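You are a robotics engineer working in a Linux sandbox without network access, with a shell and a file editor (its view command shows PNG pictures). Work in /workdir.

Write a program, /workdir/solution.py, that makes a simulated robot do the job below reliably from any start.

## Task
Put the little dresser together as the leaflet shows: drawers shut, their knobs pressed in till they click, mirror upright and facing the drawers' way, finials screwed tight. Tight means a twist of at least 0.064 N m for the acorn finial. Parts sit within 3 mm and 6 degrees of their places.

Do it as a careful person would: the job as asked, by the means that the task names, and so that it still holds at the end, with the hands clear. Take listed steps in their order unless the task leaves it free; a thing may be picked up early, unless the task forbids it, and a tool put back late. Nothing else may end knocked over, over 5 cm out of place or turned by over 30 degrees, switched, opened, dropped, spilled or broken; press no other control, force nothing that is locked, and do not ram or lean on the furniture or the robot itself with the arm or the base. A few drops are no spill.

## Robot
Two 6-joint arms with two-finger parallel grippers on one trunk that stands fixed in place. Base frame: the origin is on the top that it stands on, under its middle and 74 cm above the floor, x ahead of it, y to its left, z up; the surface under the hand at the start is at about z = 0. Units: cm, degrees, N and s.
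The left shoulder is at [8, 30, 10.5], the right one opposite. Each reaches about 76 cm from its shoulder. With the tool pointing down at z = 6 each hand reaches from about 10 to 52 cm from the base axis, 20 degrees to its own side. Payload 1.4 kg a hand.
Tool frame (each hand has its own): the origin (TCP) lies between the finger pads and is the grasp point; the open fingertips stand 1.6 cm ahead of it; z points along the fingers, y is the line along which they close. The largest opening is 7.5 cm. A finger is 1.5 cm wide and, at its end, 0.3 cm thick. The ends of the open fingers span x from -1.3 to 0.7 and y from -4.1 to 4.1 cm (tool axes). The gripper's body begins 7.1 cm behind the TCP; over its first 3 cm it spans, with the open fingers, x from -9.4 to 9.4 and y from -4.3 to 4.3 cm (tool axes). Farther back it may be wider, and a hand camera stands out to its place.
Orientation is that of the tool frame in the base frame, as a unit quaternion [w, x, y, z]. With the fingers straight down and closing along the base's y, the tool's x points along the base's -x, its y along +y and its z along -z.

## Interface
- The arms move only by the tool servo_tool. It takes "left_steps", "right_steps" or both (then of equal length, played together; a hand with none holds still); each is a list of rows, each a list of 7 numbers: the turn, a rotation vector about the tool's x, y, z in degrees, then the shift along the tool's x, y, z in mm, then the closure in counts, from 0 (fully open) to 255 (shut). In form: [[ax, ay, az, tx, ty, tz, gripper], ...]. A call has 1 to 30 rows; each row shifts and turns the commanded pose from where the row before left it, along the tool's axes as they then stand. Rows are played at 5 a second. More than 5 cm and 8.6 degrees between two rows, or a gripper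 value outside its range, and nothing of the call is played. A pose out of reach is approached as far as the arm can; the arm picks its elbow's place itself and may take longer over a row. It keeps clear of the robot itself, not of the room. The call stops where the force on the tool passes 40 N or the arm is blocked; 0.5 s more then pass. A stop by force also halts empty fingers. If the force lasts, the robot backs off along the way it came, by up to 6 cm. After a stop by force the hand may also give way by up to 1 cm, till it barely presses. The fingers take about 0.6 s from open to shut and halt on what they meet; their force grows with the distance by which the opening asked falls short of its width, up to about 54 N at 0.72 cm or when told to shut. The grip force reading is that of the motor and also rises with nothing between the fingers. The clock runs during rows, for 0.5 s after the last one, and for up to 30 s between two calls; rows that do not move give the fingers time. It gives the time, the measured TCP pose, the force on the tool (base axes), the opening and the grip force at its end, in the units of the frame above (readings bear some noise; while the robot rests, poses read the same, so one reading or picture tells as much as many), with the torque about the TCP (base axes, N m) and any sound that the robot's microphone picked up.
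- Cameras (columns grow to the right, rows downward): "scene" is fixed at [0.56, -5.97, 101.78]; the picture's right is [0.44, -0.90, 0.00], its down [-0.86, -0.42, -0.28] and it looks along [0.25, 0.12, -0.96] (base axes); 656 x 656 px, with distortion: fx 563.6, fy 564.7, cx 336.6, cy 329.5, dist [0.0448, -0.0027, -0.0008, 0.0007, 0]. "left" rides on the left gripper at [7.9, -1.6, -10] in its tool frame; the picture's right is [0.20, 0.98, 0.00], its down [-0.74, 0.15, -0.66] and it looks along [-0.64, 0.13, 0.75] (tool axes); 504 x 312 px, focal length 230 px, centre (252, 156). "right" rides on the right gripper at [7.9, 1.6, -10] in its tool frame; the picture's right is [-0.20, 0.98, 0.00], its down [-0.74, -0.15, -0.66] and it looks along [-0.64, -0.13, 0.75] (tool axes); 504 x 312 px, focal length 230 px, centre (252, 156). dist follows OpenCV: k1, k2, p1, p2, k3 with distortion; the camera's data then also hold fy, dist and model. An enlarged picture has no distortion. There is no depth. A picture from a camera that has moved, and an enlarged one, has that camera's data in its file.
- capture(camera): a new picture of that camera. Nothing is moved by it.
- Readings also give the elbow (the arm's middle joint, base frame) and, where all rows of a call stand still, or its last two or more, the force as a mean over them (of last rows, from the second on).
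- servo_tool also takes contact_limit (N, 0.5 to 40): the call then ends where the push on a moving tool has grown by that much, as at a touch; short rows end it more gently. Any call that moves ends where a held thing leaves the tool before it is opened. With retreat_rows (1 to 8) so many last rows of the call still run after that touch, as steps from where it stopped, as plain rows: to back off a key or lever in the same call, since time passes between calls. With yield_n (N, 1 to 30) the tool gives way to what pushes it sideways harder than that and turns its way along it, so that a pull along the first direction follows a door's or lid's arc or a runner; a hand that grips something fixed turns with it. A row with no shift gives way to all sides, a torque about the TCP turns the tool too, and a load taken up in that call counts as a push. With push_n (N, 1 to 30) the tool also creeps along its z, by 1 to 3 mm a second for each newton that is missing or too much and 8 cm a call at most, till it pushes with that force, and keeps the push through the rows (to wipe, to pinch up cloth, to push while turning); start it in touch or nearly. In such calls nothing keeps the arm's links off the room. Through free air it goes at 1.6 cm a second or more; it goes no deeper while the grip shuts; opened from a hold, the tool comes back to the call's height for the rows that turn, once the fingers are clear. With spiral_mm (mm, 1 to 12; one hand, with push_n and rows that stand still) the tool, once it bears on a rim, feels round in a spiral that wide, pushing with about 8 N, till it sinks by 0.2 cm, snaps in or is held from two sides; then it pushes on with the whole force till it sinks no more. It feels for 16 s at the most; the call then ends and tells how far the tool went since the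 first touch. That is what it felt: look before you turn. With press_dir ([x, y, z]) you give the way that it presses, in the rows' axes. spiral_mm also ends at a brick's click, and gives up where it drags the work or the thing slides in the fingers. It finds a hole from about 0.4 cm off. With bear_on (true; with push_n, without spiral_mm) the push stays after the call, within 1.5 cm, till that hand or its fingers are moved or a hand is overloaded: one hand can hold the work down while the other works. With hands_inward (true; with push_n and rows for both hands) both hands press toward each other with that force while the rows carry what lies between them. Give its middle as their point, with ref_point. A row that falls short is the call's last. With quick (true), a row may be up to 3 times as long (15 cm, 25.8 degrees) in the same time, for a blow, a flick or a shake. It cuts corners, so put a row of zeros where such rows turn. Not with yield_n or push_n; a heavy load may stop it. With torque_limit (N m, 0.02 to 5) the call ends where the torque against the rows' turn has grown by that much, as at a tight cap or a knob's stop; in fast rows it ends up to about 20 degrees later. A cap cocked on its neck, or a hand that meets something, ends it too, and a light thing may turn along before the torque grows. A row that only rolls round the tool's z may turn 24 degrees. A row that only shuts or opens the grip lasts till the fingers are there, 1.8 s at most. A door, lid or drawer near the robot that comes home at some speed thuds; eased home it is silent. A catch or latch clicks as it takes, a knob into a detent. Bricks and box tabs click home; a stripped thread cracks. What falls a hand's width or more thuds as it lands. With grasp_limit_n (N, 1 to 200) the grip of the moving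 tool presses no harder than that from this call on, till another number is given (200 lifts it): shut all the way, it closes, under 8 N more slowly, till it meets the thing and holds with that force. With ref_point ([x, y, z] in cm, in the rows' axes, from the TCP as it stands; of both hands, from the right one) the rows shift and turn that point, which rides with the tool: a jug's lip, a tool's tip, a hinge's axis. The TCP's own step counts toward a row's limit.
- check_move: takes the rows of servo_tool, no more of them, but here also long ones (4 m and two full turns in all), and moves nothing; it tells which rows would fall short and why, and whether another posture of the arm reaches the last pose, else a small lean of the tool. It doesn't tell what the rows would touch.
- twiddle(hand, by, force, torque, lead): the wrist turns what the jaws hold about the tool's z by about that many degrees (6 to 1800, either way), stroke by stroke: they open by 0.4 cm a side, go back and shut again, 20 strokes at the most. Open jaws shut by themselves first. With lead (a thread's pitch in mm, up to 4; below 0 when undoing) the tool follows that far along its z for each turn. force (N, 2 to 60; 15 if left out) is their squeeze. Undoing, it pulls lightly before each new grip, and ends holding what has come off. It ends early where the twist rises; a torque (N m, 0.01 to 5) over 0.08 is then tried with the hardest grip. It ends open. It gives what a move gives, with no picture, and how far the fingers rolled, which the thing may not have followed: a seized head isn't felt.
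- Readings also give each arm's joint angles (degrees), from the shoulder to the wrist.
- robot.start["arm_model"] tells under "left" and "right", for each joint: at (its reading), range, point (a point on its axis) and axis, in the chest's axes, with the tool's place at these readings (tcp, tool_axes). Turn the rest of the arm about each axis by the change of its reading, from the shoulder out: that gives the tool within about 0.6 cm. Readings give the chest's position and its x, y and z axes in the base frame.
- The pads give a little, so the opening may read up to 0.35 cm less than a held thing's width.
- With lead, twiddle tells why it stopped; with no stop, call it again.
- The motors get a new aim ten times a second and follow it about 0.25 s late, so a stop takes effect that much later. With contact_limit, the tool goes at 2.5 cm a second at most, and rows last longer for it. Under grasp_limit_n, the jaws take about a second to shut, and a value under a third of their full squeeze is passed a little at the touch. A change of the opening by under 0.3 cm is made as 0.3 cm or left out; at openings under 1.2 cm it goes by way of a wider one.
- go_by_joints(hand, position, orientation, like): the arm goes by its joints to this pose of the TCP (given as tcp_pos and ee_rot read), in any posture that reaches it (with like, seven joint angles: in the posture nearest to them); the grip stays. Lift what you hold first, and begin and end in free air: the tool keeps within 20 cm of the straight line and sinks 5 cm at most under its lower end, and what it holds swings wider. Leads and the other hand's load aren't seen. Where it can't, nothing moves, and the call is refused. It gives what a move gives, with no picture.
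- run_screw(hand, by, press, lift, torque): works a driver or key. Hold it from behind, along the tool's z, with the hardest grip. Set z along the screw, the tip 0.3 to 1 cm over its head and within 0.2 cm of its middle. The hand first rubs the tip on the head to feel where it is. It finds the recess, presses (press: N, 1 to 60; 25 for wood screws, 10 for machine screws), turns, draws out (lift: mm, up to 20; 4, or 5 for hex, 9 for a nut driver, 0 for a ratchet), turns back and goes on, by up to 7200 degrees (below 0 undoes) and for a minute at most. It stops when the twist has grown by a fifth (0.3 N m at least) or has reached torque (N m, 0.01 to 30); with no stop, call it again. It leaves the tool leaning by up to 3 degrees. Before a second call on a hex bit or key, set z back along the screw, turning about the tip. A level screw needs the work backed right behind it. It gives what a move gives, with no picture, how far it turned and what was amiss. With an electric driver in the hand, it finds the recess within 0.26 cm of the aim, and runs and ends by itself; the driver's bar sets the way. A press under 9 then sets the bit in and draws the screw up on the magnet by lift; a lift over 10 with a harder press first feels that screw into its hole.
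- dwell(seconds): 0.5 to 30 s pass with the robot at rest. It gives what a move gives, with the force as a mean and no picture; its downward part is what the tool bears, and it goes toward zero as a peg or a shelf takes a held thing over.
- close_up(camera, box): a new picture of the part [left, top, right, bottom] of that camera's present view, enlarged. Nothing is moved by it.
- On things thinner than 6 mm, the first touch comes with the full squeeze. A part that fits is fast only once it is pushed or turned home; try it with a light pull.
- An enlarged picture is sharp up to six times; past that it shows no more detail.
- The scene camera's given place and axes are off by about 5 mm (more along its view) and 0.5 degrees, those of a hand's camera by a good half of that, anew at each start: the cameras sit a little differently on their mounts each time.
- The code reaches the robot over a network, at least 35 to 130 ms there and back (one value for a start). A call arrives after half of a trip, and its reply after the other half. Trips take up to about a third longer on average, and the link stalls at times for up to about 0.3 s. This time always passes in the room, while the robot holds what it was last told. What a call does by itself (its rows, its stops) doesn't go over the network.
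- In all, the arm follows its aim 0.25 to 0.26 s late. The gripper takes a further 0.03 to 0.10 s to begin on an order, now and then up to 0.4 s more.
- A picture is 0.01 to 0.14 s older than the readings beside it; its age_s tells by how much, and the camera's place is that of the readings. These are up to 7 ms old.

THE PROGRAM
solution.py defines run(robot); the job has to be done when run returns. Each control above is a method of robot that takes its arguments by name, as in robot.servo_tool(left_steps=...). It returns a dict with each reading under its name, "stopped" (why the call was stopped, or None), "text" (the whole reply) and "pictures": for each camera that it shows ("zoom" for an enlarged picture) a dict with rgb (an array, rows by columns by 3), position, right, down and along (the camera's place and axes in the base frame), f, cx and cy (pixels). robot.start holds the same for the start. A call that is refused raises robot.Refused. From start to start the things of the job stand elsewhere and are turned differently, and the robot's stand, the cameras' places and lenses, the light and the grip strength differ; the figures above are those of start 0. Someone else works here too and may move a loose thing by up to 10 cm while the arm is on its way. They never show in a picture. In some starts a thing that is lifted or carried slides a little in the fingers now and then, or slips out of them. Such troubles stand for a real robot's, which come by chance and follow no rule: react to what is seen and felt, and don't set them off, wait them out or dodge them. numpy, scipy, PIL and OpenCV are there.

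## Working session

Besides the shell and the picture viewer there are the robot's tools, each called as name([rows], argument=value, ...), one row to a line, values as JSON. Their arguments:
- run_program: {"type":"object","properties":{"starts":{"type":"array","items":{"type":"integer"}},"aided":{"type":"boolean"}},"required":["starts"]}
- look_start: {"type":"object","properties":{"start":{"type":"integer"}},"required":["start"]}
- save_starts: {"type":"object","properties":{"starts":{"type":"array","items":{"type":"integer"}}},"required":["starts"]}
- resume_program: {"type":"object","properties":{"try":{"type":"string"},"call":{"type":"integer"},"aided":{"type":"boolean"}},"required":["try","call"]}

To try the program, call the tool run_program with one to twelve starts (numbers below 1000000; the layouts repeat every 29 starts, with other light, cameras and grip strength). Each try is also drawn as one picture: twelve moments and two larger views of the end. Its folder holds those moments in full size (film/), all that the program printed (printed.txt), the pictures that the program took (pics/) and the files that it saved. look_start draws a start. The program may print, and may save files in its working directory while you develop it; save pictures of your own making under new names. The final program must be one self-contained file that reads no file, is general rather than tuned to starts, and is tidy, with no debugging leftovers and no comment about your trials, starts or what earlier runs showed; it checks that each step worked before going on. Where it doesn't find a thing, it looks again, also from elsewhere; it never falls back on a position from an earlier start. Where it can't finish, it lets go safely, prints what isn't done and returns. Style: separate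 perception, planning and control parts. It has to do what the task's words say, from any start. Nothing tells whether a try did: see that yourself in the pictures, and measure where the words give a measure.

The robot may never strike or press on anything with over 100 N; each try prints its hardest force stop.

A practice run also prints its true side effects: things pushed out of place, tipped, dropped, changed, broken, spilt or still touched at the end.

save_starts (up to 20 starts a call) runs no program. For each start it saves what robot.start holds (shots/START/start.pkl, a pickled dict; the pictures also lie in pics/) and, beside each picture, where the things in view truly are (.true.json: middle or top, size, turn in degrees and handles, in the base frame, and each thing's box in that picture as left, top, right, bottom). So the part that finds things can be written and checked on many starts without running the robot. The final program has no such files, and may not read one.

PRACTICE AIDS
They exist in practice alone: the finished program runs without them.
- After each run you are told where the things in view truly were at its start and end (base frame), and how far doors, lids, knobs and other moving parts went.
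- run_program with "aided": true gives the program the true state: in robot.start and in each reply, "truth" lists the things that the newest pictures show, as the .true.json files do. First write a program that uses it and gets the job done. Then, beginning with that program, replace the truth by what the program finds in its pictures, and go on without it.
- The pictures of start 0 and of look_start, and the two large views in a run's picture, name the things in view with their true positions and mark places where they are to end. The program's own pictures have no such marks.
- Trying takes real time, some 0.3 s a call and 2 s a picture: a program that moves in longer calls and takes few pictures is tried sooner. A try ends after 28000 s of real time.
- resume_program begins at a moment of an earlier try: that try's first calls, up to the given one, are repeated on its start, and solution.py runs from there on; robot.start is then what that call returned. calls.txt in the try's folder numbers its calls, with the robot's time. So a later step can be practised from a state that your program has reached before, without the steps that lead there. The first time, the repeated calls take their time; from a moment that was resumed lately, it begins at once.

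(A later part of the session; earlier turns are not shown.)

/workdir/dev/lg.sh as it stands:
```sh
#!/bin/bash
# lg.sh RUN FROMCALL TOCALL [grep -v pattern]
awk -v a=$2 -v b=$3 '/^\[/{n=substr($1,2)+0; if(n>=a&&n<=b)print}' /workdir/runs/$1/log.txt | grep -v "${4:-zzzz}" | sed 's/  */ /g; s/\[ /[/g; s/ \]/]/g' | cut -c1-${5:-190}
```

run_program(starts=[0,3,5,7,8,9,10,12,14,16,17,19], aided=true)

```text
start 0: the program ran to its end; ended at 1647 s after 964 calls; force stops 0; side effects: none; picture: runs/046_start0/film.png
truly, at the start (base frame, cm): little teal chest middle [26.8, 3.8, 4.9], turned -90.0 degrees; little drawer middle [21.5, 24.2, 2.8], turned -90.0 degrees; little drawer middle [35.0, 24.3, 2.8], turned -90.0 degrees; scalloped rail middle [26.4, -19.7, 2.4], turned -90.0 degrees; mirror post middle [19.3, -14.3, 8.4], turned -90.0 degrees; mirror post middle [19.4, -20.3, 8.4], turned 90.0 degrees; arched mirror middle [34.4, -19.7, 7.8], turned -90.0 degrees; brass drawer knob middle [20.7, 35.3, 2.4], turned -90.0 degrees; brass drawer knob middle [28.7, 35.3, 2.4], turned -90.0 degrees; acorn finial middle [16.5, -26.1, 1.8], turned 158.0 degrees; acorn finial middle [29.7, -29.8, 1.8], turned 124.0 degrees; yellow t-shirt middle [58.9, 20.6, 3.5], its own corners (two of the hem, then the upper outer ends) [[61.3, 14.6, 0.1], [56.6, 19.7, 0.1], [60.0, 31.2, 0.1], [62.8, 23.0, 0.1]], the middle of its top edge [61.0, 22.2, 7.7], 17% lying open; dresser leaflet middle [58.4, -11.0, 13.3], turned -90.0 degrees; dresser project board middle [28.7, 3.8, 1.4], turned -90.0 degrees
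truly, at the end (base frame, cm): little teal chest middle [35.0, 4.0, 4.9], turned -91.0 degrees; little drawer middle [33.6, -1.2, 4.6], turned -90.0 degrees; little drawer middle [33.6, 9.4, 4.6], turned -90.0 degrees; mirror post middle [37.1, 12.3, 15.0], turned -91.0 degrees; mirror post middle [37.0, -4.3, 15.0], turned 90.0 degrees; arched mirror middle [36.9, 4.1, 18.6], turned -91.0 degrees; brass drawer knob middle [27.7, 9.4, 4.6], turned -90.0 degrees; brass drawer knob middle [27.6, -1.2, 4.6], turned -90.0 degrees; acorn finial middle [16.6, -26.1, 1.8], turned 158.0 degrees; acorn finial middle [37.1, 12.8, 23.4], turned -169.0 degrees; dresser project board middle [28.7, 3.8, 1.4], turned -90.0 degrees; yellow t-shirt middle [58.9, 20.6, 3.5], its own corners (two of the hem, then the upper outer ends) [[61.3, 14.6, 0.1], [56.6, 19.7, 0.1], [60.0, 31.2, 0.1], [62.8, 23.0, 0.1]], the middle of its top edge [61.0, 22.2, 7.7], 17% lying open; dresser leaflet middle [58.4, -11.0, 13.3], turned -90.0 degrees
[875] finial 2: a move was cut short: the arm would meet the robot's body
[896] finial 2: a move was cut short: the arm would meet the robot's body
[917] finial 2: a move was cut short: the arm would meet the robot's body
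[938] finial 2: a move was cut short: the arm would meet the robot's body
[959] finial 2: a move was cut short: the arm would meet the robot's body
[959 1647s] FAILED finial 2 Trouble('finial 2 failed')
[959 1647s] end pics 374 cpu 110 wall 3591

start 3: the program ran to its end; ended at 1862 s after 1046 calls; force stops 0; side effects: none; picture: runs/046_start3/film.png
truly, at the start (base frame, cm): little teal chest middle [34.1, 4.4, 4.9], turned 170.0 degrees; little drawer middle [28.0, 21.2, 2.8], turned -89.0 degrees; little drawer middle [41.5, 21.5, 2.8], turned -89.0 degrees; scalloped rail middle [33.4, -22.7, 2.4], turned -89.0 degrees; mirror post middle [26.3, -17.3, 8.4], turned -89.0 degrees; mirror post middle [26.3, -22.5, 8.3], turned 91.0 degrees; arched mirror middle [41.4, -22.5, 7.8], turned -89.0 degrees; brass drawer knob middle [27.2, 32.2, 2.4], turned -89.0 degrees; brass drawer knob middle [35.2, 32.3, 2.4], turned -89.0 degrees; acorn finial middle [23.6, -29.0, 1.8], turned 20.0 degrees; acorn finial middle [20.6, -37.9, 1.2], turned -124.0 degrees; yellow t-shirt middle [63.9, 15.6, 3.5], its own corners (two of the hem, then the upper outer ends) [[66.3, 9.6, 0.1], [61.6, 14.7, 0.1], [65.0, 26.2, 0.1], [67.8, 18.0, 0.1]], the middle of its top edge [66.0, 17.2, 7.7], 17% lying open; dresser project board middle [35.4, 0.9, 1.4], turned -89.0 degrees; dresser leaflet middle [64.1, -16.9, 13.3], turned -91.0 degrees
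truly, at the end (base frame, cm): little teal chest middle [34.3, 1.0, 4.9], turned -90.0 degrees; little drawer middle [33.0, -4.3, 4.6], turned -90.0 degrees; little drawer middle [32.9, 6.3, 4.6], turned -90.0 degrees; scalloped rail middle [36.4, 0.9, 8.9], turned -90.0 degrees; mirror post middle [36.4, 9.3, 15.0], turned -90.0 degrees; mirror post middle [36.4, -7.4, 15.0], turned 90.0 degrees; arched mirror middle [36.4, 0.8, 18.6], turned -90.0 degrees; brass drawer knob middle [26.9, 6.3, 4.6], turned -90.0 degrees; brass drawer knob middle [27.0, -4.3, 4.6], turned -90.0 degrees; acorn finial middle [36.4, 9.9, 23.4], turned -117.0 degrees; acorn finial middle [36.4, -7.9, 23.4], turned -137.0 degrees; dresser project board middle [34.9, 0.9, 1.4], turned -88.0 degrees; dresser leaflet middle [64.1, -16.9, 13.3], turned -91.0 degrees; yellow t-shirt middle [63.9, 15.6, 3.5], its own corners (two of the hem, then the upper outer ends) [[66.3, 9.6, 0.1], [61.6, 14.7, 0.1], [65.0, 26.2, 0.1], [67.8, 18.0, 0.1]], the middle of its top edge [66.0, 17.2, 7.7], 17% lying open
[182] knob 1: the knob would not lift
[1046 1862s] end pics 352 cpu 108 wall 4133

start 5: the program ran to its end; ended at 561 s after 376 calls; force stops 0; side effects: none; picture: runs/046_start5/film.png
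truly, at the start (base frame, cm): little teal chest middle [31.2, 1.8, 4.9], turned -84.0 degrees; little drawer middle [28.0, 20.3, 2.8], turned -92.0 degrees; little drawer middle [41.5, 19.9, 2.8], turned -92.0 degrees; scalloped rail middle [31.3, -23.7, 2.4], turned -92.0 degrees; mirror post middle [24.4, -18.1, 8.4], turned -92.0 degrees; mirror post middle [23.4, -23.6, 8.3], turned 88.0 degrees; arched mirror middle [39.3, -24.0, 7.8], turned -92.0 degrees; brass drawer knob middle [27.8, 31.4, 2.4], turned -92.0 degrees; brass drawer knob middle [35.7, 31.2, 2.4], turned -92.0 degrees; acorn finial middle [17.8, -29.3, 1.3], turned -119.0 degrees; acorn finial middle [30.7, -37.2, 1.3], turned -106.0 degrees; yellow t-shirt middle [63.9, 15.6, 3.5], its own corners (two of the hem, then the upper outer ends) [[66.3, 9.6, 0.1], [61.6, 14.7, 0.1], [65.0, 26.2, 0.1], [67.8, 18.0, 0.1]], the middle of its top edge [66.0, 17.2, 7.7], 17% lying open; dresser project board middle [34.5, -0.4, 1.4], turned -92.0 degrees; dresser leaflet middle [63.0, -14.7, 13.3], turned -89.0 degrees; armchair leaflet middle [49.5, -26.6, -21.2], turned 0.0 degrees
truly, at the end (base frame, cm): little teal chest middle [31.9, -0.1, 4.9], turned -88.0 degrees; little drawer middle [30.7, -5.4, 4.6], turned -88.0 degrees; little drawer middle [30.4, 5.1, 4.6], turned -88.0 degrees; scalloped rail middle [30.1, -23.8, 2.4], turned -87.0 degrees; mirror post middle [22.9, -18.6, 8.4], turned -88.0 degrees; mirror post middle [22.3, -24.0, 8.3], turned 92.0 degrees; arched mirror middle [38.1, -23.5, 7.8], turned -88.0 degrees; brass drawer knob middle [30.3, 31.3, 2.4], turned -87.0 degrees; brass drawer knob middle [24.7, -5.6, 4.6], turned -88.0 degrees; acorn finial middle [17.1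, -29.8, 1.3], turned -130.0 degrees; acorn finial middle [30.6, -37.2, 1.3], turned -105.0 degrees; dresser project board middle [31.6, -0.2, 1.4], turned -88.0 degrees; yellow t-shirt middle [63.9, 15.6, 3.5], its own corners (two of the hem, then the upper outer ends) [[66.3, 9.6, 0.1], [61.6, 14.7, 0.1], [65.0, 26.2, 0.1], [67.8, 18.0, 0.1]], the middle of its top edge [66.0, 17.2, 7.7], 17% lying open; dresser leaflet middle [63.0, -14.7, 13.3], turned -89.0 degrees
[264] knob 2: the knob would not lift
[294] knob 2: the knob would not lift
[324] knob 2: the knob would not lift
[349] knob 2: the knob would not lift
[375] knob 2: the post has been moved
[375 561s] FAILED knob 2 Trouble('knob 2 failed')
[375 561s] end pics 168 cpu 63 wall 1131

start 7: the program ran to its end; ended at 1210 s after 799 calls; force stops 0; side effects: none; picture: runs/046_start7/film.png
truly, at the start (base frame, cm): little teal chest middle [26.4, 2.3, 4.9], turned 90.0 degrees; little drawer middle [22.9, 26.0, 2.8], turned -90.0 degrees; little drawer middle [36.4, 26.0, 2.8], turned -90.0 degrees; scalloped rail middle [27.5, -18.0, 2.4], turned -90.0 degrees; mirror post middle [20.5, -12.5, 8.4], turned -90.0 degrees; mirror post middle [20.5, -18.5, 8.4], turned 90.0 degrees; arched mirror middle [35.5, -18.0, 7.8], turned -90.0 degrees; brass drawer knob middle [22.3, 37.0, 2.4], turned -90.0 degrees; brass drawer knob middle [30.3, 37.0, 2.4], turned -90.0 degrees; acorn finial middle [12.6, -18.4, 1.2], turned -35.0 degrees; acorn finial middle [28.7, -33.7, 1.2], turned -53.0 degrees; yellow t-shirt middle [58.9, 20.6, 3.5], its own corners (two of the hem, then the upper outer ends) [[61.3, 14.6, 0.1], [56.6, 19.7, 0.1], [60.0, 31.2, 0.1], [62.8, 23.0, 0.1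]], the middle of its top edge [61.0, 22.2, 7.7], 17% lying open; dresser leaflet middle [57.6, -10.6, 13.3], turned -89.0 degrees; dresser project board middle [30.0, 5.5, 1.4], turned -90.0 degrees; armchair leaflet middle [44.5, -21.6, -21.2], turned 0.0 degrees; doll armchair middle [14.0, -21.5, -21.8], turned -90.0 degrees
truly, at the end (base frame, cm): little teal chest middle [35.1, 5.6, 4.9], turned -89.0 degrees; little drawer middle [33.8, 0.3, 4.6], turned -89.0 degrees; little drawer middle [33.6, 10.9, 4.6], turned -89.0 degrees; scalloped rail middle [37.1, 5.6, 8.9], turned -89.0 degrees; mirror post middle [37.0, 13.9, 15.0], turned -87.0 degrees; mirror post middle [37.2, -2.7, 15.0], turned 91.0 degrees; arched mirror middle [28.5, -17.8, 3.2], turned -90.0 degrees; brass drawer knob middle [27.6, 10.8, 4.6], turned -89.0 degrees; brass drawer knob middle [27.8, 0.2, 4.6], turned -89.0 degrees; acorn finial middle [12.6, -18.4, 1.2], turned -35.0 degrees; acorn finial middle [28.7, -33.7, 1.2], turned -53.0 degrees; dresser project board middle [30.1, 5.5, 1.4], turned -90.0 degrees; dresser leaflet middle [57.6, -10.6, 13.3], turned -89.0 degrees; doll armchair middle [14.0, -21.5, -21.8], turned -90.0 degrees; armchair leaflet middle [44.5, -21.6, -21.2], turned 0.0 degrees; yellow t-shirt middle [58.9, 20.6, 3.5], its own corners (two of the hem, then the upper outer ends) [[61.3, 14.6, 0.1], [56.6, 19.7, 0.1], [60.0, 31.2, 0.1], [62.8, 23.0, 0.1]], the middle of its top edge [61.0, 22.2, 7.7], 17% lying open
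[234] drawer 2: a move was cut short: the arm would meet the other arm
[270] drawer 2: a move was cut short: the arm would meet the other arm
[325] drawer 2: a move was cut short: the arm would meet the other arm
[729] mirror: the mirror or its seat is not where it was
[751] mirror: a pose is out of reach
[777] mirror: the mirror cannot be brought into reach
[787] mirror: the mirror cannot be brought into reach
[796] mirror: the mirror cannot be brought into reach
[796 1210s] FAILED mirror Trouble('mirror failed')
[796 1210s] end pics 330 cpu 107 wall 2653

start 8: the program ran to its end; ended at 1674 s after 982 calls; force stops 0; side effects: none; picture: runs/046_start8/film.png
truly, at the start (base frame, cm): little teal chest middle [26.1, 4.6, 4.9], turned 178.0 degrees; little drawer middle [22.9, 26.0, 2.8], turned -90.0 degrees; little drawer middle [36.4, 26.0, 2.8], turned -90.0 degrees; scalloped rail middle [27.5, -18.0, 2.4], turned -90.0 degrees; mirror post middle [20.5, -12.5, 8.4], turned -90.0 degrees; mirror post middle [20.5, -18.5, 8.4], turned 90.0 degrees; arched mirror middle [35.5, -18.0, 7.8], turned -90.0 degrees; brass drawer knob middle [22.3, 37.0, 2.4], turned -90.0 degrees; brass drawer knob middle [30.3, 37.0, 2.4], turned -90.0 degrees; acorn finial middle [11.9, -18.6, 1.2], turned -174.0 degrees; acorn finial middle [27.2, -30.8, 1.7], turned -103.0 degrees; yellow t-shirt middle [58.9, 20.6, 3.5], its own corners (two of the hem, then the upper outer ends) [[61.3, 14.6, 0.1], [56.6, 19.7, 0.1], [60.0, 31.2, 0.1], [62.8, 23.0, 0.1]], the middle of its top edge [61.0, 22.2, 7.7], 17% lying open; dresser leaflet middle [57.6, -11.8, 13.3], turned -88.0 degrees; dresser project board middle [30.0, 5.5, 1.4], turned -90.0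 degrees
truly, at the end (base frame, cm): little teal chest middle [34.3, 5.7, 4.9], turned -92.0 degrees; little drawer middle [32.7, 0.4, 4.6], turned -92.0 degrees; little drawer middle [33.1, 11.0, 4.6], turned -92.0 degrees; mirror post middle [36.6, 13.9, 15.0], turned -92.0 degrees; mirror post middle [36.1, -2.6, 15.0], turned 88.0 degrees; arched mirror middle [36.2, 5.7, 18.6], turned -92.0 degrees; brass drawer knob middle [27.1, 11.2, 4.6], turned -92.0 degrees; brass drawer knob middle [26.8, 0.6, 4.6], turned -92.0 degrees; acorn finial middle [36.6, 14.4, 23.4], turned -177.0 degrees; acorn finial middle [27.4, -30.7, 1.7], turned -87.0 degrees; dresser project board middle [30.0, 5.6, 1.4], turned -90.0 degrees; yellow t-shirt middle [58.9, 20.6, 3.5], its own corners (two of the hem, then the upper outer ends) [[61.3, 14.6, 0.1], [56.6, 19.7, 0.1], [60.0, 31.2, 0.1], [62.8, 23.0, 0.1]], the middle of its top edge [61.0, 22.2, 7.7], 17% lying open; dresser leaflet middle [57.6, -11.8, 13.3], turned -88.0 degrees
[208] knob 1: the left arm found no free way
[419] post 1: something holds the right arm back
[898] finial 2: the finial is not where it was
[923] finial 2: the finial is not where it was
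[942] finial 2: the finial is not where it was
[962] finial 2: the finial is not where it was
[982] finial 2: the finial is not where it was
[982 1674s] FAILED finial 2 Trouble('finial 2 failed')
[982 1674s] end pics 391 cpu 131 wall 3575

start 9: the program ran to its end; ended at 458 s after 306 calls; force stops 0; side effects: none; picture: runs/046_start9/film.png
truly, at the start (base frame, cm): little teal chest middle [32.8, 7.7, 4.9], turned 179.0 degrees; little drawer middle [26.7, 25.9, 2.8], turned -93.0 degrees; little drawer middle [40.2, 25.1, 2.8], turned -93.0 degrees; scalloped rail middle [28.7, -18.3, 2.4], turned -93.0 degrees; mirror post middle [22.0, -12.4, 8.4], turned -93.0 degrees; mirror post middle [21.6, -18.4, 8.4], turned 87.0 degrees; arched mirror middle [36.6, -18.8, 7.8], turned -93.0 degrees; brass drawer knob middle [26.7, 36.9, 2.4], turned -93.0 degrees; brass drawer knob middle [34.7, 36.5, 2.4], turned -93.0 degrees; acorn finial middle [21.8, -23.7, 1.8], turned 170.0 degrees; acorn finial middle [31.4, -8.1, 1.8], turned 115.0 degrees; yellow t-shirt middle [63.9, 20.6, 3.5], its own corners (two of the hem, then the upper outer ends) [[66.3, 14.6, 0.1], [61.6, 19.7, 0.1], [65.0, 31.2, 0.1], [67.8, 23.0, 0.1]], the middle of its top edge [66.0, 22.2, 7.7], 17% lying open; dresser leaflet middle [62.5, -12.5, 13.3], turned -93.0 degrees; dresser project board middle [32.5, 5.0, 1.4], turned -93.0 degrees
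truly, at the end (base frame, cm): little teal chest middle [34.5, 5.3, 4.9], turned -95.0 degrees; little drawer middle [32.6, 0.2, 4.6], turned -95.0 degrees; little drawer middle [33.6, 10.7, 4.6], turned -95.0 degrees; scalloped rail middle [28.7, -18.3, 2.4], turned -93.0 degrees; mirror post middle [22.0, -12.4, 8.4], turned -93.0 degrees; mirror post middle [21.7, -18.4, 8.4], turned 87.0 degrees; arched mirror middle [36.7, -18.8, 7.8], turned -93.0 degrees; brass drawer knob middle [26.7, 36.9, 2.4], turned -93.0 degrees; brass drawer knob middle [26.7, 0.8, 4.6], turned -95.0 degrees; acorn finial middle [21.9, -23.7, 1.8], turned 170.0 degrees; acorn finial middle [29.5, -28.0, 1.8], turned -93.0 degrees; dresser project board middle [32.6, 5.0, 1.4], turned -93.0 degrees; dresser leaflet middle [62.5, -12.5, 13.3], turned -93.0 degrees; yellow t-shirt middle [63.9, 20.6, 3.5], its own corners (two of the hem, then the upper outer ends) [[66.3, 14.6, 0.1], [61.6, 19.7, 0.1], [65.0, 31.2, 0.1], [67.8, 23.0, 0.1]], the middle of its top edge [66.0, 22.2, 7.7], 17% lying open
[252] knob 2: a move was cut short: the arm would meet the robot's body
[268] knob 2: a move was cut short: the arm would meet the robot's body
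[277] knob 2: the left arm found no free way
[286] knob 2: the left arm found no free way
[295] knob 2: the left arm found no free way
[295 457s] FAILED knob 2 Trouble('knob 2 failed')
[295 457s] end pics 130 cpu 47 wall 951

start 10: the program ran to its end; ended at 2382 s after 1319 calls; force stops 0; side effects: none; picture: runs/046_start10/film.png
truly, at the start (base frame, cm): little teal chest middle [31.5, -0.4, 4.9], turned 152.0 degrees; little drawer middle [25.0, 21.7, 2.8], turned -91.0 degrees; little drawer middle [38.5, 21.5, 2.8], turned -91.0 degrees; scalloped rail middle [28.9, -22.4, 2.4], turned -91.0 degrees; mirror post middle [22.0, -16.8, 8.4], turned -91.0 degrees; mirror post middle [21.9, -22.8, 8.4], turned 89.0 degrees; arched mirror middle [36.9, -22.5, 7.8], turned -91.0 degrees; brass drawer knob middle [24.5, 32.7, 2.4], turned -91.0 degrees; brass drawer knob middle [32.5, 32.6, 2.4], turned -91.0 degrees; acorn finial middle [20.3, -30.8, 2.3], turned 89.0 degrees; acorn finial middle [24.4, -39.0, 1.2], turned -95.0 degrees; dresser leaflet middle [59.5, -18.8, 13.3], turned -93.0 degrees; yellow t-shirt middle [63.9, 15.6, 3.5], its own corners (two of the hem, then the upper outer ends) [[66.3, 9.6, 0.1], [61.6, 14.7, 0.1], [65.0, 26.2, 0.1], [67.8, 18.0, 0.1]], the middle of its top edge [66.0, 17.2, 7.7], 17% lying open; dresser project board middle [31.8, 1.1, 1.4], turned -91.0 degrees; armchair leaflet middle [49.5, -26.6, -21.2], turned 0.0 degrees; doll armchair middle [19.0, -26.5, -21.8], turned -90.0 degrees
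truly, at the end (base frame, cm): little teal chest middle [34.8, 0.5, 4.9], turned -92.0 degrees; little drawer middle [33.2, -4.7, 4.6], turned -92.0 degrees; little drawer middle [33.6, 5.8, 4.6], turned -93.0 degrees; scalloped rail middle [36.8, 0.4, 8.9], turned -92.0 degrees; mirror post middle [37.2, 8.7, 15.0], turned -92.0 degrees; mirror post middle [36.5, -7.9, 15.0], turned 88.0 degrees; arched mirror middle [36.9, 0.5, 18.6], turned -92.0 degrees; brass drawer knob middle [27.7, 6.1, 4.6], turned -93.0 degrees; brass drawer knob middle [27.2, -4.4, 4.6], turned -92.0 degrees; acorn finial middle [37.2, 9.2, 23.4], turned -167.0 degrees; acorn finial middle [36.5, -8.4, 23.4], turned -128.0 degrees; dresser leaflet middle [59.5, -18.8, 13.3], turned -93.0 degrees; dresser project board middle [31.8, 1.1, 1.4], turned -91.0 degrees; yellow t-shirt middle [63.9, 15.6, 3.5], its own corners (two of the hem, then the upper outer ends) [[66.3, 9.6, 0.1], [61.6, 14.7, 0.1], [65.0, 26.2, 0.1], [67.8, 18.0, 0.1]], the middle of its top edge [66.0, 17.2, 7.7], 17% lying open; doll armchair middle [19.0, -26.5, -21.8], turned -90.0 degrees
[748] finial 2: something holds the left arm back
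[912] finial 2: the finial would not go in
[1067] finial 2: the finial would not go in
[1319 2382s] end pics 470 cpu 157 wall 4948

start 12: the program ran to its end; ended at 1205 s after 669 calls; force stops 0; side effects: mini post1 is still touched; picture: runs/046_start12/film.png
truly, at the start (base frame, cm): little teal chest middle [26.4, 3.4, 4.9], turned 88.0 degrees; little drawer middle [23.3, 22.8, 2.8], turned -91.0 degrees; little drawer middle [36.8, 22.5, 2.8], turned -91.0 degrees; scalloped rail middle [27.0, -21.3, 2.4], turned -91.0 degrees; mirror post middle [20.1, -15.7, 8.4], turned -91.0 degrees; mirror post middle [20.0, -21.7, 8.4], turned 89.0 degrees; arched mirror middle [35.0, -21.5, 7.8], turned -91.0 degrees; brass drawer knob middle [22.9, 33.8, 2.4], turned -91.0 degrees; brass drawer knob middle [30.9, 33.7, 2.4], turned -91.0 degrees; acorn finial middle [14.3, -27.8, 1.7], turned -151.0 degrees; acorn finial middle [23.5, -24.2, 1.8], turned -158.0 degrees; yellow t-shirt middle [58.9, 20.6, 3.5], its own corners (two of the hem, then the upper outer ends) [[61.3, 14.6, 0.1], [56.6, 19.7, 0.1], [60.0, 31.2, 0.1], [62.8, 23.0, 0.1]], the middle of its top edge [61.0, 22.2, 7.7], 17% lying open; dresser leaflet middle [58.6, -12.2, 13.3], turned -89.0 degrees; dresser project board middle [30.0, 2.1, 1.4], turned -91.0 degrees
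truly, at the end (base frame, cm): little teal chest middle [36.0, 5.5, 4.9], turned -90.0 degrees; little drawer middle [34.6, 0.1, 4.6], turned -90.0 degrees; little drawer middle [34.5, 10.8, 4.6], turned -90.0 degrees; scalloped rail middle [38.0, 5.4, 8.9], turned -90.0 degrees; mirror post middle [37.9, 13.8, 15.0], turned -90.0 degrees; mirror post middle [20.5, -17.8, 8.3], turned 88.0 degrees; arched mirror middle [36.4, -18.4, 7.8], turned -91.0 degrees; brass drawer knob middle [28.6, 10.8, 4.6], turned -90.0 degrees; brass drawer knob middle [28.6, 0.1, 4.6], turned -90.0 degrees; acorn finial middle [10.7, -23.9, 1.4], turned -125.0 degrees; dresser project board middle [31.1, 5.2, 1.4], turned -91.0 degrees; yellow t-shirt middle [58.9, 20.6, 3.5], its own corners (two of the hem, then the upper outer ends) [[61.3, 14.6, 0.1], [56.6, 19.7, 0.1], [60.0, 31.2, 0.1], [62.8, 23.0, 0.1]], the middle of its top edge [61.0, 22.2, 7.7], 17% lying open
[440] post 2: the post would not lift
[468] post 2: the right arm found no free way
[572] post 2: the post was not found
[637] post 2: the post is not where it was
[668] post 2: the post has been moved
[668 1204s] FAILED post 2 Trouble('post 2 failed')
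[668 1204s] end pics 313 cpu 165 wall 2174

start 14: the program ran to its end; ended at 1279 s after 794 calls; force stops 0; side effects: mini finial1 on the floor; mini chest is still touched; picture: runs/046_start14/film.png
truly, at the start (base frame, cm): little teal chest middle [26.4, 10.9, 4.9], turned -168.0 degrees; little drawer middle [22.9, 26.0, 2.8], turned -90.0 degrees; little drawer middle [36.4, 26.0, 2.8], turned -90.0 degrees; scalloped rail middle [27.5, -18.0, 2.4], turned -90.0 degrees; mirror post middle [20.5, -12.5, 8.4], turned -90.0 degrees; mirror post middle [20.5, -18.5, 8.4], turned 90.0 degrees; arched mirror middle [35.5, -18.0, 7.8], turned -90.0 degrees; brass drawer knob middle [22.3, 37.0, 2.4], turned -90.0 degrees; brass drawer knob middle [30.3, 37.0, 2.4], turned -90.0 degrees; acorn finial middle [11.7, -28.8, 1.2], turned 162.0 degrees; acorn finial middle [30.8, -7.2, 1.8], turned 72.0 degrees; yellow t-shirt middle [58.9, 20.6, 3.5], its own corners (two of the hem, then the upper outer ends) [[61.3, 14.6, 0.1], [56.6, 19.7, 0.1], [60.0, 31.2, 0.1], [62.8, 23.0, 0.1]], the middle of its top edge [61.0, 22.2, 7.7], 17% lying open; dresser leaflet middle [59.5, -13.1, 13.3], turned -89.0 degrees; dresser project board middle [30.0, 5.5, 1.4], turned -90.0 degrees
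truly, at the end (base frame, cm): little teal chest middle [34.5, 5.3, 4.9], turned -92.0 degrees; little drawer middle [33.0, -0.1, 4.6], turned -92.0 degrees; little drawer middle [33.3, 10.6, 4.6], turned -92.0 degrees; scalloped rail middle [36.6, 5.2, 8.9], turned -92.0 degrees; mirror post middle [36.8, 13.5, 15.0], turned -92.0 degrees; mirror post middle [36.3, -3.0, 15.0], turned 88.0 degrees; arched mirror middle [36.5, 5.3, 18.6], turned -92.0 degrees; brass drawer knob middle [27.3, 10.8, 4.6], turned -92.0 degrees; brass drawer knob middle [27.0, 0.1, 4.6], turned -92.0 degrees; acorn finial middle [11.7, -28.8, 1.2], turned 162.0 degrees; dresser project board middle [30.0, 5.5, 1.4], turned -90.0 degrees; dresser leaflet middle [59.5, -13.1, 13.3], turned -89.0 degrees; yellow t-shirt middle [58.9, 20.6, 3.5], its own corners (two of the hem, then the upper outer ends) [[61.3, 14.6, 0.1], [56.6, 19.7, 0.1], [60.0, 31.2, 0.1], [62.8, 23.0, 0.1]], the middle of its top edge [61.1, 22.2, 7.7], 17% lying open
[65] chest: the finial has been moved
[718] finial 1: the finial is not on its stud
[737] finial 1: the finial is not on its stud
[756] finial 1: the finial is not on its stud
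[775] finial 1: the finial is not on its stud
[794] finial 1: the finial is not on its stud
[794 1277s] FAILED finial 1 Trouble('finial 1 failed')
[794 1277s] end pics 350 cpu 140 wall 2507

start 16: the program ran to its end; ended at 1620 s after 954 calls; force stops 0; side effects: none; picture: runs/046_start16/film.png
truly, at the start (base frame, cm): little teal chest middle [28.2, 5.5, 4.9], turned -90.0 degrees; little drawer middle [22.9, 26.0, 2.8], turned -90.0 degrees; little drawer middle [36.4, 26.0, 2.8], turned -90.0 degrees; scalloped rail middle [27.5, -18.0, 2.4], turned -90.0 degrees; mirror post middle [20.5, -12.5, 8.4], turned -90.0 degrees; mirror post middle [20.5, -18.5, 8.4], turned 90.0 degrees; arched mirror middle [35.5, -18.0, 7.8], turned -90.0 degrees; brass drawer knob middle [22.3, 37.0, 2.4], turned -90.0 degrees; brass drawer knob middle [30.3, 37.0, 2.4], turned -90.0 degrees; acorn finial middle [15.1, -27.5, 1.7], turned -176.0 degrees; yellow t-shirt middle [58.9, 20.6, 3.5], its own corners (two of the hem, then the upper outer ends) [[61.3, 14.6, 0.1], [56.6, 19.7, 0.1], [60.0, 31.2, 0.1], [62.8, 23.0, 0.1]], the middle of its top edge [61.0, 22.2, 7.7], 17% lying open; dresser leaflet middle [57.9, -13.0, 13.3], turned -93.0 degrees; dresser project board middle [30.0, 5.5, 1.4], turned -90.0 degrees
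truly, at the end (base frame, cm): little teal chest middle [34.3, 5.3, 4.9], turned -91.0 degrees; little drawer middle [32.8, 0.1, 4.6], turned -91.0 degrees; little drawer middle [33.0, 10.5, 4.6], turned -91.0 degrees; scalloped rail middle [36.3, 5.2, 8.9], turned -91.0 degrees; mirror post middle [36.5, 13.5, 15.0], turned -92.0 degrees; mirror post middle [36.2, -3.0, 15.0], turned 89.0 degrees; arched mirror middle [36.2, 5.3, 18.6], turned -91.0 degrees; brass drawer knob middle [27.0, 10.6, 4.6], turned -91.0 degrees; brass drawer knob middle [26.8, 0.2, 4.6], turned -91.0 degrees; acorn finial middle [36.5, 14.0, 23.4], turned -96.0 degrees; acorn finial middle [24.6, -33.5, 1.4], turned -167.0 degrees; dresser project board middle [30.0, 5.5, 1.4], turned -90.0 degrees; yellow t-shirt middle [58.9, 20.6, 3.5], its own corners (two of the hem, then the upper outer ends) [[61.3, 14.6, 0.1], [56.6, 19.7, 0.1], [60.0, 31.2, 0.1], [62.8, 23.0, 0.1]], the middle of its top edge [61.0, 22.2, 7.7], 17% lying open; dresser leaflet middle [57.9, -13.0, 13.3], turned -93.0 degrees
[652] finial 1: a move was stopped: stopped in row 7 (right hand): the held thing left the tool; the commanded pose 
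[881] finial 2: the right arm found no free way
[902] finial 2: a move was cut short: the arm would meet the robot's body
[910] finial 2: the right arm found no free way
[930] finial 2: a move was cut short: the arm would meet the robot's body
[950] finial 2: a move was cut short: the arm would meet the robot's body
[950 1620s] FAILED finial 2 Trouble('finial 2 failed')
[950 1620s] end pics 391 cpu 156 wall 3408

start 17: the program ran to its end; ended at 966 s after 610 calls; force stops 0; side effects: mini mirror is still touched; picture: runs/046_start17/film.png
truly, at the start (base frame, cm): little teal chest middle [27.0, 1.1, 4.9], turned -18.0 degrees; little drawer middle [23.7, 19.3, 2.8], turned -91.0 degrees; little drawer middle [37.2, 19.1, 2.8], turned -91.0 degrees; scalloped rail middle [27.7, -24.8, 2.4], turned -91.0 degrees; mirror post middle [20.8, -19.2, 8.4], turned -91.0 degrees; arched mirror middle [35.7, -24.9, 7.8], turned -91.0 degrees; brass drawer knob middle [23.2, 30.3, 2.4], turned -91.0 degrees; brass drawer knob middle [31.2, 30.2, 2.4], turned -91.0 degrees; acorn finial middle [12.6, -21.1, 1.2], turned 139.0 degrees; acorn finial middle [29.4, -13.1, 1.8], turned -109.0 degrees; dresser leaflet middle [57.6, -18.3, 13.3], turned -90.0 degrees; yellow t-shirt middle [58.9, 15.6, 3.5], its own corners (two of the hem, then the upper outer ends) [[61.3, 9.6, 0.1], [56.6, 14.7, 0.1], [60.0, 26.2, 0.1], [62.8, 18.0, 0.1]], the middle of its top edge [61.0, 17.2, 7.7], 17% lying open; dresser project board middle [30.5, -1.3, 1.4], turned -91.0 degrees
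truly, at the end (base frame, cm): little teal chest middle [35.5, -1.4, 4.9], turned -89.0 degrees; little drawer middle [34.1, -6.7, 4.6], turned -89.0 degrees; little drawer middle [34.1, 3.9, 4.6], turned -89.0 degrees; scalloped rail middle [37.5, -1.5, 8.9], turned -90.0 degrees; mirror post middle [37.5, 6.9, 15.0], turned -89.0 degrees; mirror post middle [37.6, -9.7, 15.0], turned 91.0 degrees; arched mirror middle [36.4, -24.6, 7.8], turned -91.0 degrees; brass drawer knob middle [28.1, 3.9, 4.6], turned -89.0 degrees; brass drawer knob middle [28.2, -6.7, 4.6], turned -89.0 degrees; acorn finial middle [12.6, -21.1, 1.2], turned 139.0 degrees; acorn finial middle [17.7, -34.1, 1.8], turned -136.0 degrees; dresser leaflet middle [57.6, -18.3, 13.3], turned -90.0 degrees; dresser project board middle [30.6, -1.3, 1.4], turned -91.0 degrees; yellow t-shirt middle [58.9, 15.6, 3.5], its own corners (two of the hem, then the upper outer ends) [[61.3, 9.6, 0.1], [56.6, 14.7, 0.1], [60.0, 26.2, 0.1], [62.8, 18.0, 0.1]], the middle of its top edge [61.0, 17.2, 7.7], 17% lying open
[46] chest: a move was cut short: the arm would meet the robot's body
[152] drawer 1: a move was cut short: the arm would meet the other arm
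[559] mirror: the mirror would not lift
[582] mirror: something holds the right arm back
[590] mirror: something holds the right arm back
[598] mirror: something holds the right arm back
[606] mirror: something holds the right arm back
[606 966s] FAILED mirror Trouble('mirror failed')
[606 966s] end pics 252 cpu 152 wall 1927

start 19: the program ran to its end; ended at 1258 s after 827 calls; force stops 2, the hardest at 40 N; side effects: none; picture: runs/046_start19/film.png
truly, at the start (base frame, cm): little teal chest middle [34.2, -0.5, 4.9], turned 173.0 degrees; little drawer middle [27.5, 19.5, 2.8], turned -93.0 degrees; little drawer middle [41.0, 18.9, 2.8], turned -93.0 degrees; scalloped rail middle [30.0, -24.7, 2.4], turned -93.0 degrees; mirror post middle [23.3, -18.8, 8.4], turned -93.0 degrees; mirror post middle [23.0, -24.8, 8.4], turned 87.0 degrees; arched mirror middle [38.0, -25.0, 7.8], turned -93.0 degrees; brass drawer knob middle [35.4, 30.2, 2.4], turned -93.0 degrees; acorn finial middle [19.4, -31.0, 1.8], turned -37.0 degrees; acorn finial middle [31.6, -15.5, 1.8], turned 123.0 degrees; dresser leaflet middle [63.0, -19.0, 13.3], turned -90.0 degrees; top rail middle [24.8, -26.5, -8.5], turned -90.0 degrees; yellow t-shirt middle [63.9, 15.6, 3.5], its own corners (two of the hem, then the upper outer ends) [[66.3, 9.6, 0.1], [61.6, 14.7, 0.1], [65.0, 26.2, 0.1], [67.8, 18.0, 0.1]], the middle of its top edge [66.0, 17.2, 7.7], 17% lying open; dresser project board middle [33.6, -1.3, 1.4], turned -93.0 degrees; spindle middle [24.8, -31.3, -16.7], turned 90.0 degrees; split spindle middle [24.8, -28.1, -16.7], turned 90.0 degrees
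truly, at the end (base frame, cm): little teal chest middle [36.9, -1.0, 4.9], turned -93.0 degrees; little drawer middle [35.2, -6.2, 4.6], turned -94.0 degrees; little drawer middle [35.9, 4.4, 4.6], turned -93.0 degrees; scalloped rail middle [38.9, -1.2, 8.9], turned -93.0 degrees; mirror post middle [39.4, 7.1, 15.0], turned -94.0 degrees; mirror post middle [38.4, -9.4, 15.0], turned 87.0 degrees; arched mirror middle [38.8, -1.2, 18.6], turned -93.0 degrees; brass drawer knob middle [29.2, -5.8, 4.6], turned -94.0 degrees; acorn finial middle [19.6, -31.1, 1.8], turned -37.0 degrees; acorn finial middle [25.1, -33.9, 1.8], turned 175.0 degrees; dresser leaflet middle [68.6, -19.5, 13.3], turned -93.0 degrees; dresser project board middle [33.7, -1.3, 1.4], turned -93.0 degrees; armchair leaflet middle [49.5, -26.6, -21.2], turned 0.0 degrees; yellow t-shirt middle [63.9, 15.6, 3.5], its own corners (two of the hem, then the upper outer ends) [[66.3, 9.6, 0.1], [61.6, 14.7, 0.1], [65.0, 26.2, 0.1], [67.8, 18.0, 0.1]], the middle of its top edge [66.0, 17.2, 7.7], 17% lying open; top rail middle [24.8, -26.5, -8.5], turned -90.0 degrees; cracked spindle middle [24.8, -21.7, -16.7], turned 90.0 degrees
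[71] drawer 1: the drawer has been moved
[567] post 2: the post would not lift
[611] post 2: the post would not lift
[622] post 2: something holds the left arm back
[636] post 2: the post cannot be brought into reach
[802] finial 1: a move was stopped: stopped in row 30 (right hand): the arm was blocked; the commanded pose is now t
[810] finial 1: a move was stopped: stopped in row 30 (right hand): the arm was blocked (hand on something outside);
[813] finial 1: a move was stopped: stopped in row 3 (right hand): the force on the tool passed its limit at 40 N (t
[821] finial 1: a move was stopped: stopped in row 30 (right hand): the force on the tool passed its limit at 40 N (
[827] finial 1: the right arm found no free way
[827 1258s] FAILED finial 1 Trouble('finial 1 failed')
[827 1258s] end pics 360 cpu 155 wall 2656
```

```bash
cd /workdir; for s in 3:174:184 5:255:266 12:430:442 17:548:561 19:556:569 19:600:613; do IFS=: read r a b <<< "$s"; echo "--- $r"; dev/lg.sh 046_start$r $a $b 'review\|measure 4' 170; done
```

```text
--- 3
[174 264s] measure 2 knob ev 0.82/227 mv 0.22/0.2 hands 0.06/0.1 0.00/0.0 cpu 0.1
[175 267s] glide left want [-0.61 7.02 0.59 -7.19 0.15 0.46] left [0.05 -1.54 -0.13 0.18 -0.43 -0.31] err [0.18 -0.06 0.7]
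[176 267s] measure 1 knob ev 0.77/140 mv 0.04/0.1 hands 0.11/0.1 0.00/0.0 cpu 0.1
[177 269s] glide left want [-0.73 5.46 0.19 -7.21 0.15 0.22] left [0.01 -0.52 0.27 -0.19 -0.06 -0.32] err [-0.02 0.01 0.11]
[178 270s] gap left 0 54 -> 1.96 53.1
[179 272s] glide left want [-0. -2.38 -2.69 5.07 -0. 0.] left [0.12 -0.36 -1.72 -0.36 -0.59 -0.23] err [1.06 0.02 1.4]
[181 275s] gap left 3.56 None -> 3.56 0.1
[182 276s] glide left want [0. -3.18 -4.72 7.9 0. -0.] left [0.24 1.23 -0.61 0.99 -0.09 -0.13] err [-0.15 0.08 -0.37]
[182 276s] TROUBLE knob 1: the knob would not lift < put_knob fetch pick_up lift
--- 5
[256 391s] measure 2 knob ev 0.78/224 mv 0.09/2.0 hands 0.02/0.0 0.00/0.0 cpu 0.1
[257 395s] glide left want [0.2 7.9 -1.42 -4.17 -1.14 -0.27] left [-0.12 -0.68 -0.9 0.59 0.15 -0.12] err [0.32 0.03 0.73]
[258 395s] measure 1 knob ev 0.78/160 mv 0.06/0.2 hands 0.01/0.1 0.00/0.0 cpu 0.1
[259 397s] glide left want [-0.93 6.31 -0.98 -6.27 0.92 0.47] left [-0.07 -0.48 0.22 -0.13 0.06 0.19] err [-0.01 -0.03 0.1]
[260 399s] gap left 0 54 -> 1.96 57.9
[261 401s] glide left want [0. -2.25 -2.71 4.96 0. -0.] left [-0.23 -0.1 -1.67 -1.13 -0.45 -0.14] err [1.26 -0.11 1.43]
[263 403s] gap left 3.56 None -> 3.56 0.2
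[264 405s] glide left want [0. -2.96 -4.76 7.71 0. -0.] left [0.12 0.68 -0.27 0.85 -0.11 -0.03] err [-0.22 0. -0.32]
[264 405s] TROUBLE knob 2: the knob would not lift < put_knob fetch pick_up lift
--- 12
[431 681s] measure 1 post ev 0.75/164 mv 0.01/1.7 hands 0.47/0.6 0.00/0.0 cpu 0.1
[432 684s] glide left want [-1.75 3.61 -4.71 1.66 1.76 1.64] left [-0.19 0.12 0.03 0.73 0.02 0.1] err [-0.22 0.08 -0.39]
[433 684s] measure 1 post ev 0.67/320 mv 0.00/0.8 hands 0.13/0.2 0.00/0.0 cpu 0.1
[434 687s] glide left want [-1.84 6.83 -6.32 -0.49 0.87 0.67] left [-0.03 0.3 0.09 0.02 -0.28 0.02] err [-0.12 0.01 -0.34]
[435 688s] glide left want [-0.03 0.3 0.09 0.02 -0.28 0.02] left [-0.03 -0.01 0.1 -0.01 0.31 0.03] err [0.05 0.03 -0.07]
[436 689s] gap left 0 54 -> 1.52 51.3
[437 691s] glide left want [0. -1.52 -1.72 3.23 0. -0.] left [0.02 -1.45 -0.1 0.36 0.07 0.03] err [0. 0.09 1.27]
[439 693s] gap left 3.12 None -> 3.1 0.1
[440 694s] glide left want [1.11 -4.01 4. 0.16 -1.06 -0.38] left [0.28 -1.15 0.17 -0.2 0.17 0.09] err [0.26 0.13 0.95]
[440 694s] TROUBLE post 2: the post would not lift < put_tenon fetch pick_up lift
--- 17
[549 868s] measure 1 mirror ev 0.80/66 mv 0.01/2.6 hands 0.11/0.2 0.00/0.0 cpu 0.1
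[550 870s] glide left want [-1.59 -1.67 7.2 -6.13 3.98 -1.29] left [-0.1 -1.34 0.38 0.22 0.68 -1.18] err [-0.03 0.28 0.94]
[551 870s] measure 1 mirror ev 0.52/320 mv 0.02/0.6 hands 0.31/0.6 0.00/0.0 cpu 0.1
[552 873s] glide left want [-2.11 4.66 2.85 -9.39 2.63 1.25] left [0.12 1.13 0.26 -0.15 -0.13 -0.26] err [0.14 0. -1.3]
[553 874s] glide left want [0.12 1.13 0.26 -0.15 -0.13 -0.26] left [-0.2 0.27 -0.9 0.63 0.17 0.34] err [-0.12 -0.16 0.18]
[554 876s] glide left want [-0.2 0.27 -0.9 0.63 0.17 0.34] left [0.21 0.28 -0.35 0.49 -0.43 0.04] err [0.06 0.09 -0.15]
[555 877s] gap left 0 45 -> 1.19 41.9
[556 879s] glide left want [0. 0.28 -3.88 3.61 -0. 0.] left [0.02 -0.71 -0.96 0.36 -0.03 0.09] err [0.05 -0.06 1.32]
[558 881s] gap left 2.79 None -> 2.77 0.0
[559 883s] glide left want [2.44 -6.1 -5.06 11.97 -1.96 -1.66] left [-0.28 -1.28 0.46 0. 0.55 -0.36] err [-0.26 0.16 0.89]
[559 883s] TROUBLE mirror: the mirror would not lift < put_mirror fetch pick_up lift
--- 19
[559 835s] measure 1 post ev 0.68/151 mv 0.01/1.8 hands 0.54/0.6 0.00/0.0 cpu 0.1
[560 838s] glide left want [-1.55 4.09 -5.96 3.19 1.55 0.59] left [-0.27 -0.01 -0.4 0.99 -0.2 0.19] err [-0.33 -0.04 -0.04]
[561 838s] measure 1 post ev 0.68/320 mv 0.00/0.8 hands 0.18/0.2 0.00/0.0 cpu 0.1
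[562 840s] glide left want [-2.04 6.35 -7. 0.09 1.74 1.4] left [0.04 0.03 0.06 -0.33 0.02 0.16] err [0.05 -0.03 0.05]
[563 841s] gap left 0 54 -> 1.52 53.0
[564 842s] glide left want [0. -1.35 -1.72 3.08 0. -0.] left [0.01 -1.23 -0.04 0.22 0. -0.06] err [-0.01 0.08 1.14]
[566 844s] gap left 3.12 None -> 3.12 0.1
[567 846s] glide left want [0.99 -4.01 4.39 -0.26 -0.94 -0.34] left [0.06 -1.02 0.67 -0.24 0.18 0.1] err [0.01 0.25 0.53]
[567 846s] TROUBLE post 2: the post would not lift < put_tenon fetch pick_up lift
--- 19
[603 905s] measure 1 post ev 0.55/165 mv 0.14/4.8 hands 0.20/0.2 0.00/0.0 cpu 0.1
[604 909s] glide left want [-2.06 5.15 -10.8 10.01 2.7 -2.58] left [0.02 0.58 -0.27 0.95 -0.33 0.11] err [-0.11 0.06 -0.65]
[605 909s] measure 1 post ev 0.49/320 mv 0.00/1.0 hands 0.42/0.5 0.00/0.0 cpu 0.1
[606 911s] glide left want [-1.3 7.14 -8.01 1.11 0.89 1.81] left [0.11 0.03 0.27 -0.28 0.06 0.16] err [0.1 0.07 -0.13]
[607 912s] gap left 0 54 -> 1.48 52.8
[608 914s] glide left want [0. -1.16 -1.9 3.06 0. -0.] left [-0.09 -1.01 -0.23 0.19 -0.01 -0.05] err [-0.09 -0.02 1.09]
[610 916s] gap left 3.08 None -> 3.08 0.0
[611 918s] glide left want [0.93 -4.07 4.3 -0.11 -0.86 -0.36] left [-0.07 -0.56 0.05 0.13 0.17 -0.24] err [-0.02 0.05 0.44]
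[611 918s] TROUBLE post 2: the post would not lift < put_tenon fetch pick_up lift
```

```bash
cd /workdir; ls; wc -l src/*.py; ls runs | tail -20; nproc
```

```text
dev
pics
runs
shots
solution.py
src
start0
    17 src/00_head.py
   180 src/10_geom.py
   103 src/20_shapes.py
   128 src/25_kit.py
   391 src/30_vision.py
   271 src/35_bench.py
   315 src/40_plan.py
   314 src/45_planner.py
   354 src/50_control.py
   432 src/55_skills.py
   382 src/60_job.py
  2887 total
043_start17
044_start17
045_start0
045_start12
045_start14
045_start19
045_start5
045_start8
046_start0
046_start10
046_start12
046_start14
046_start16
046_start17
046_start19
046_start3
046_start5
046_start7
046_start8
046_start9
2
```

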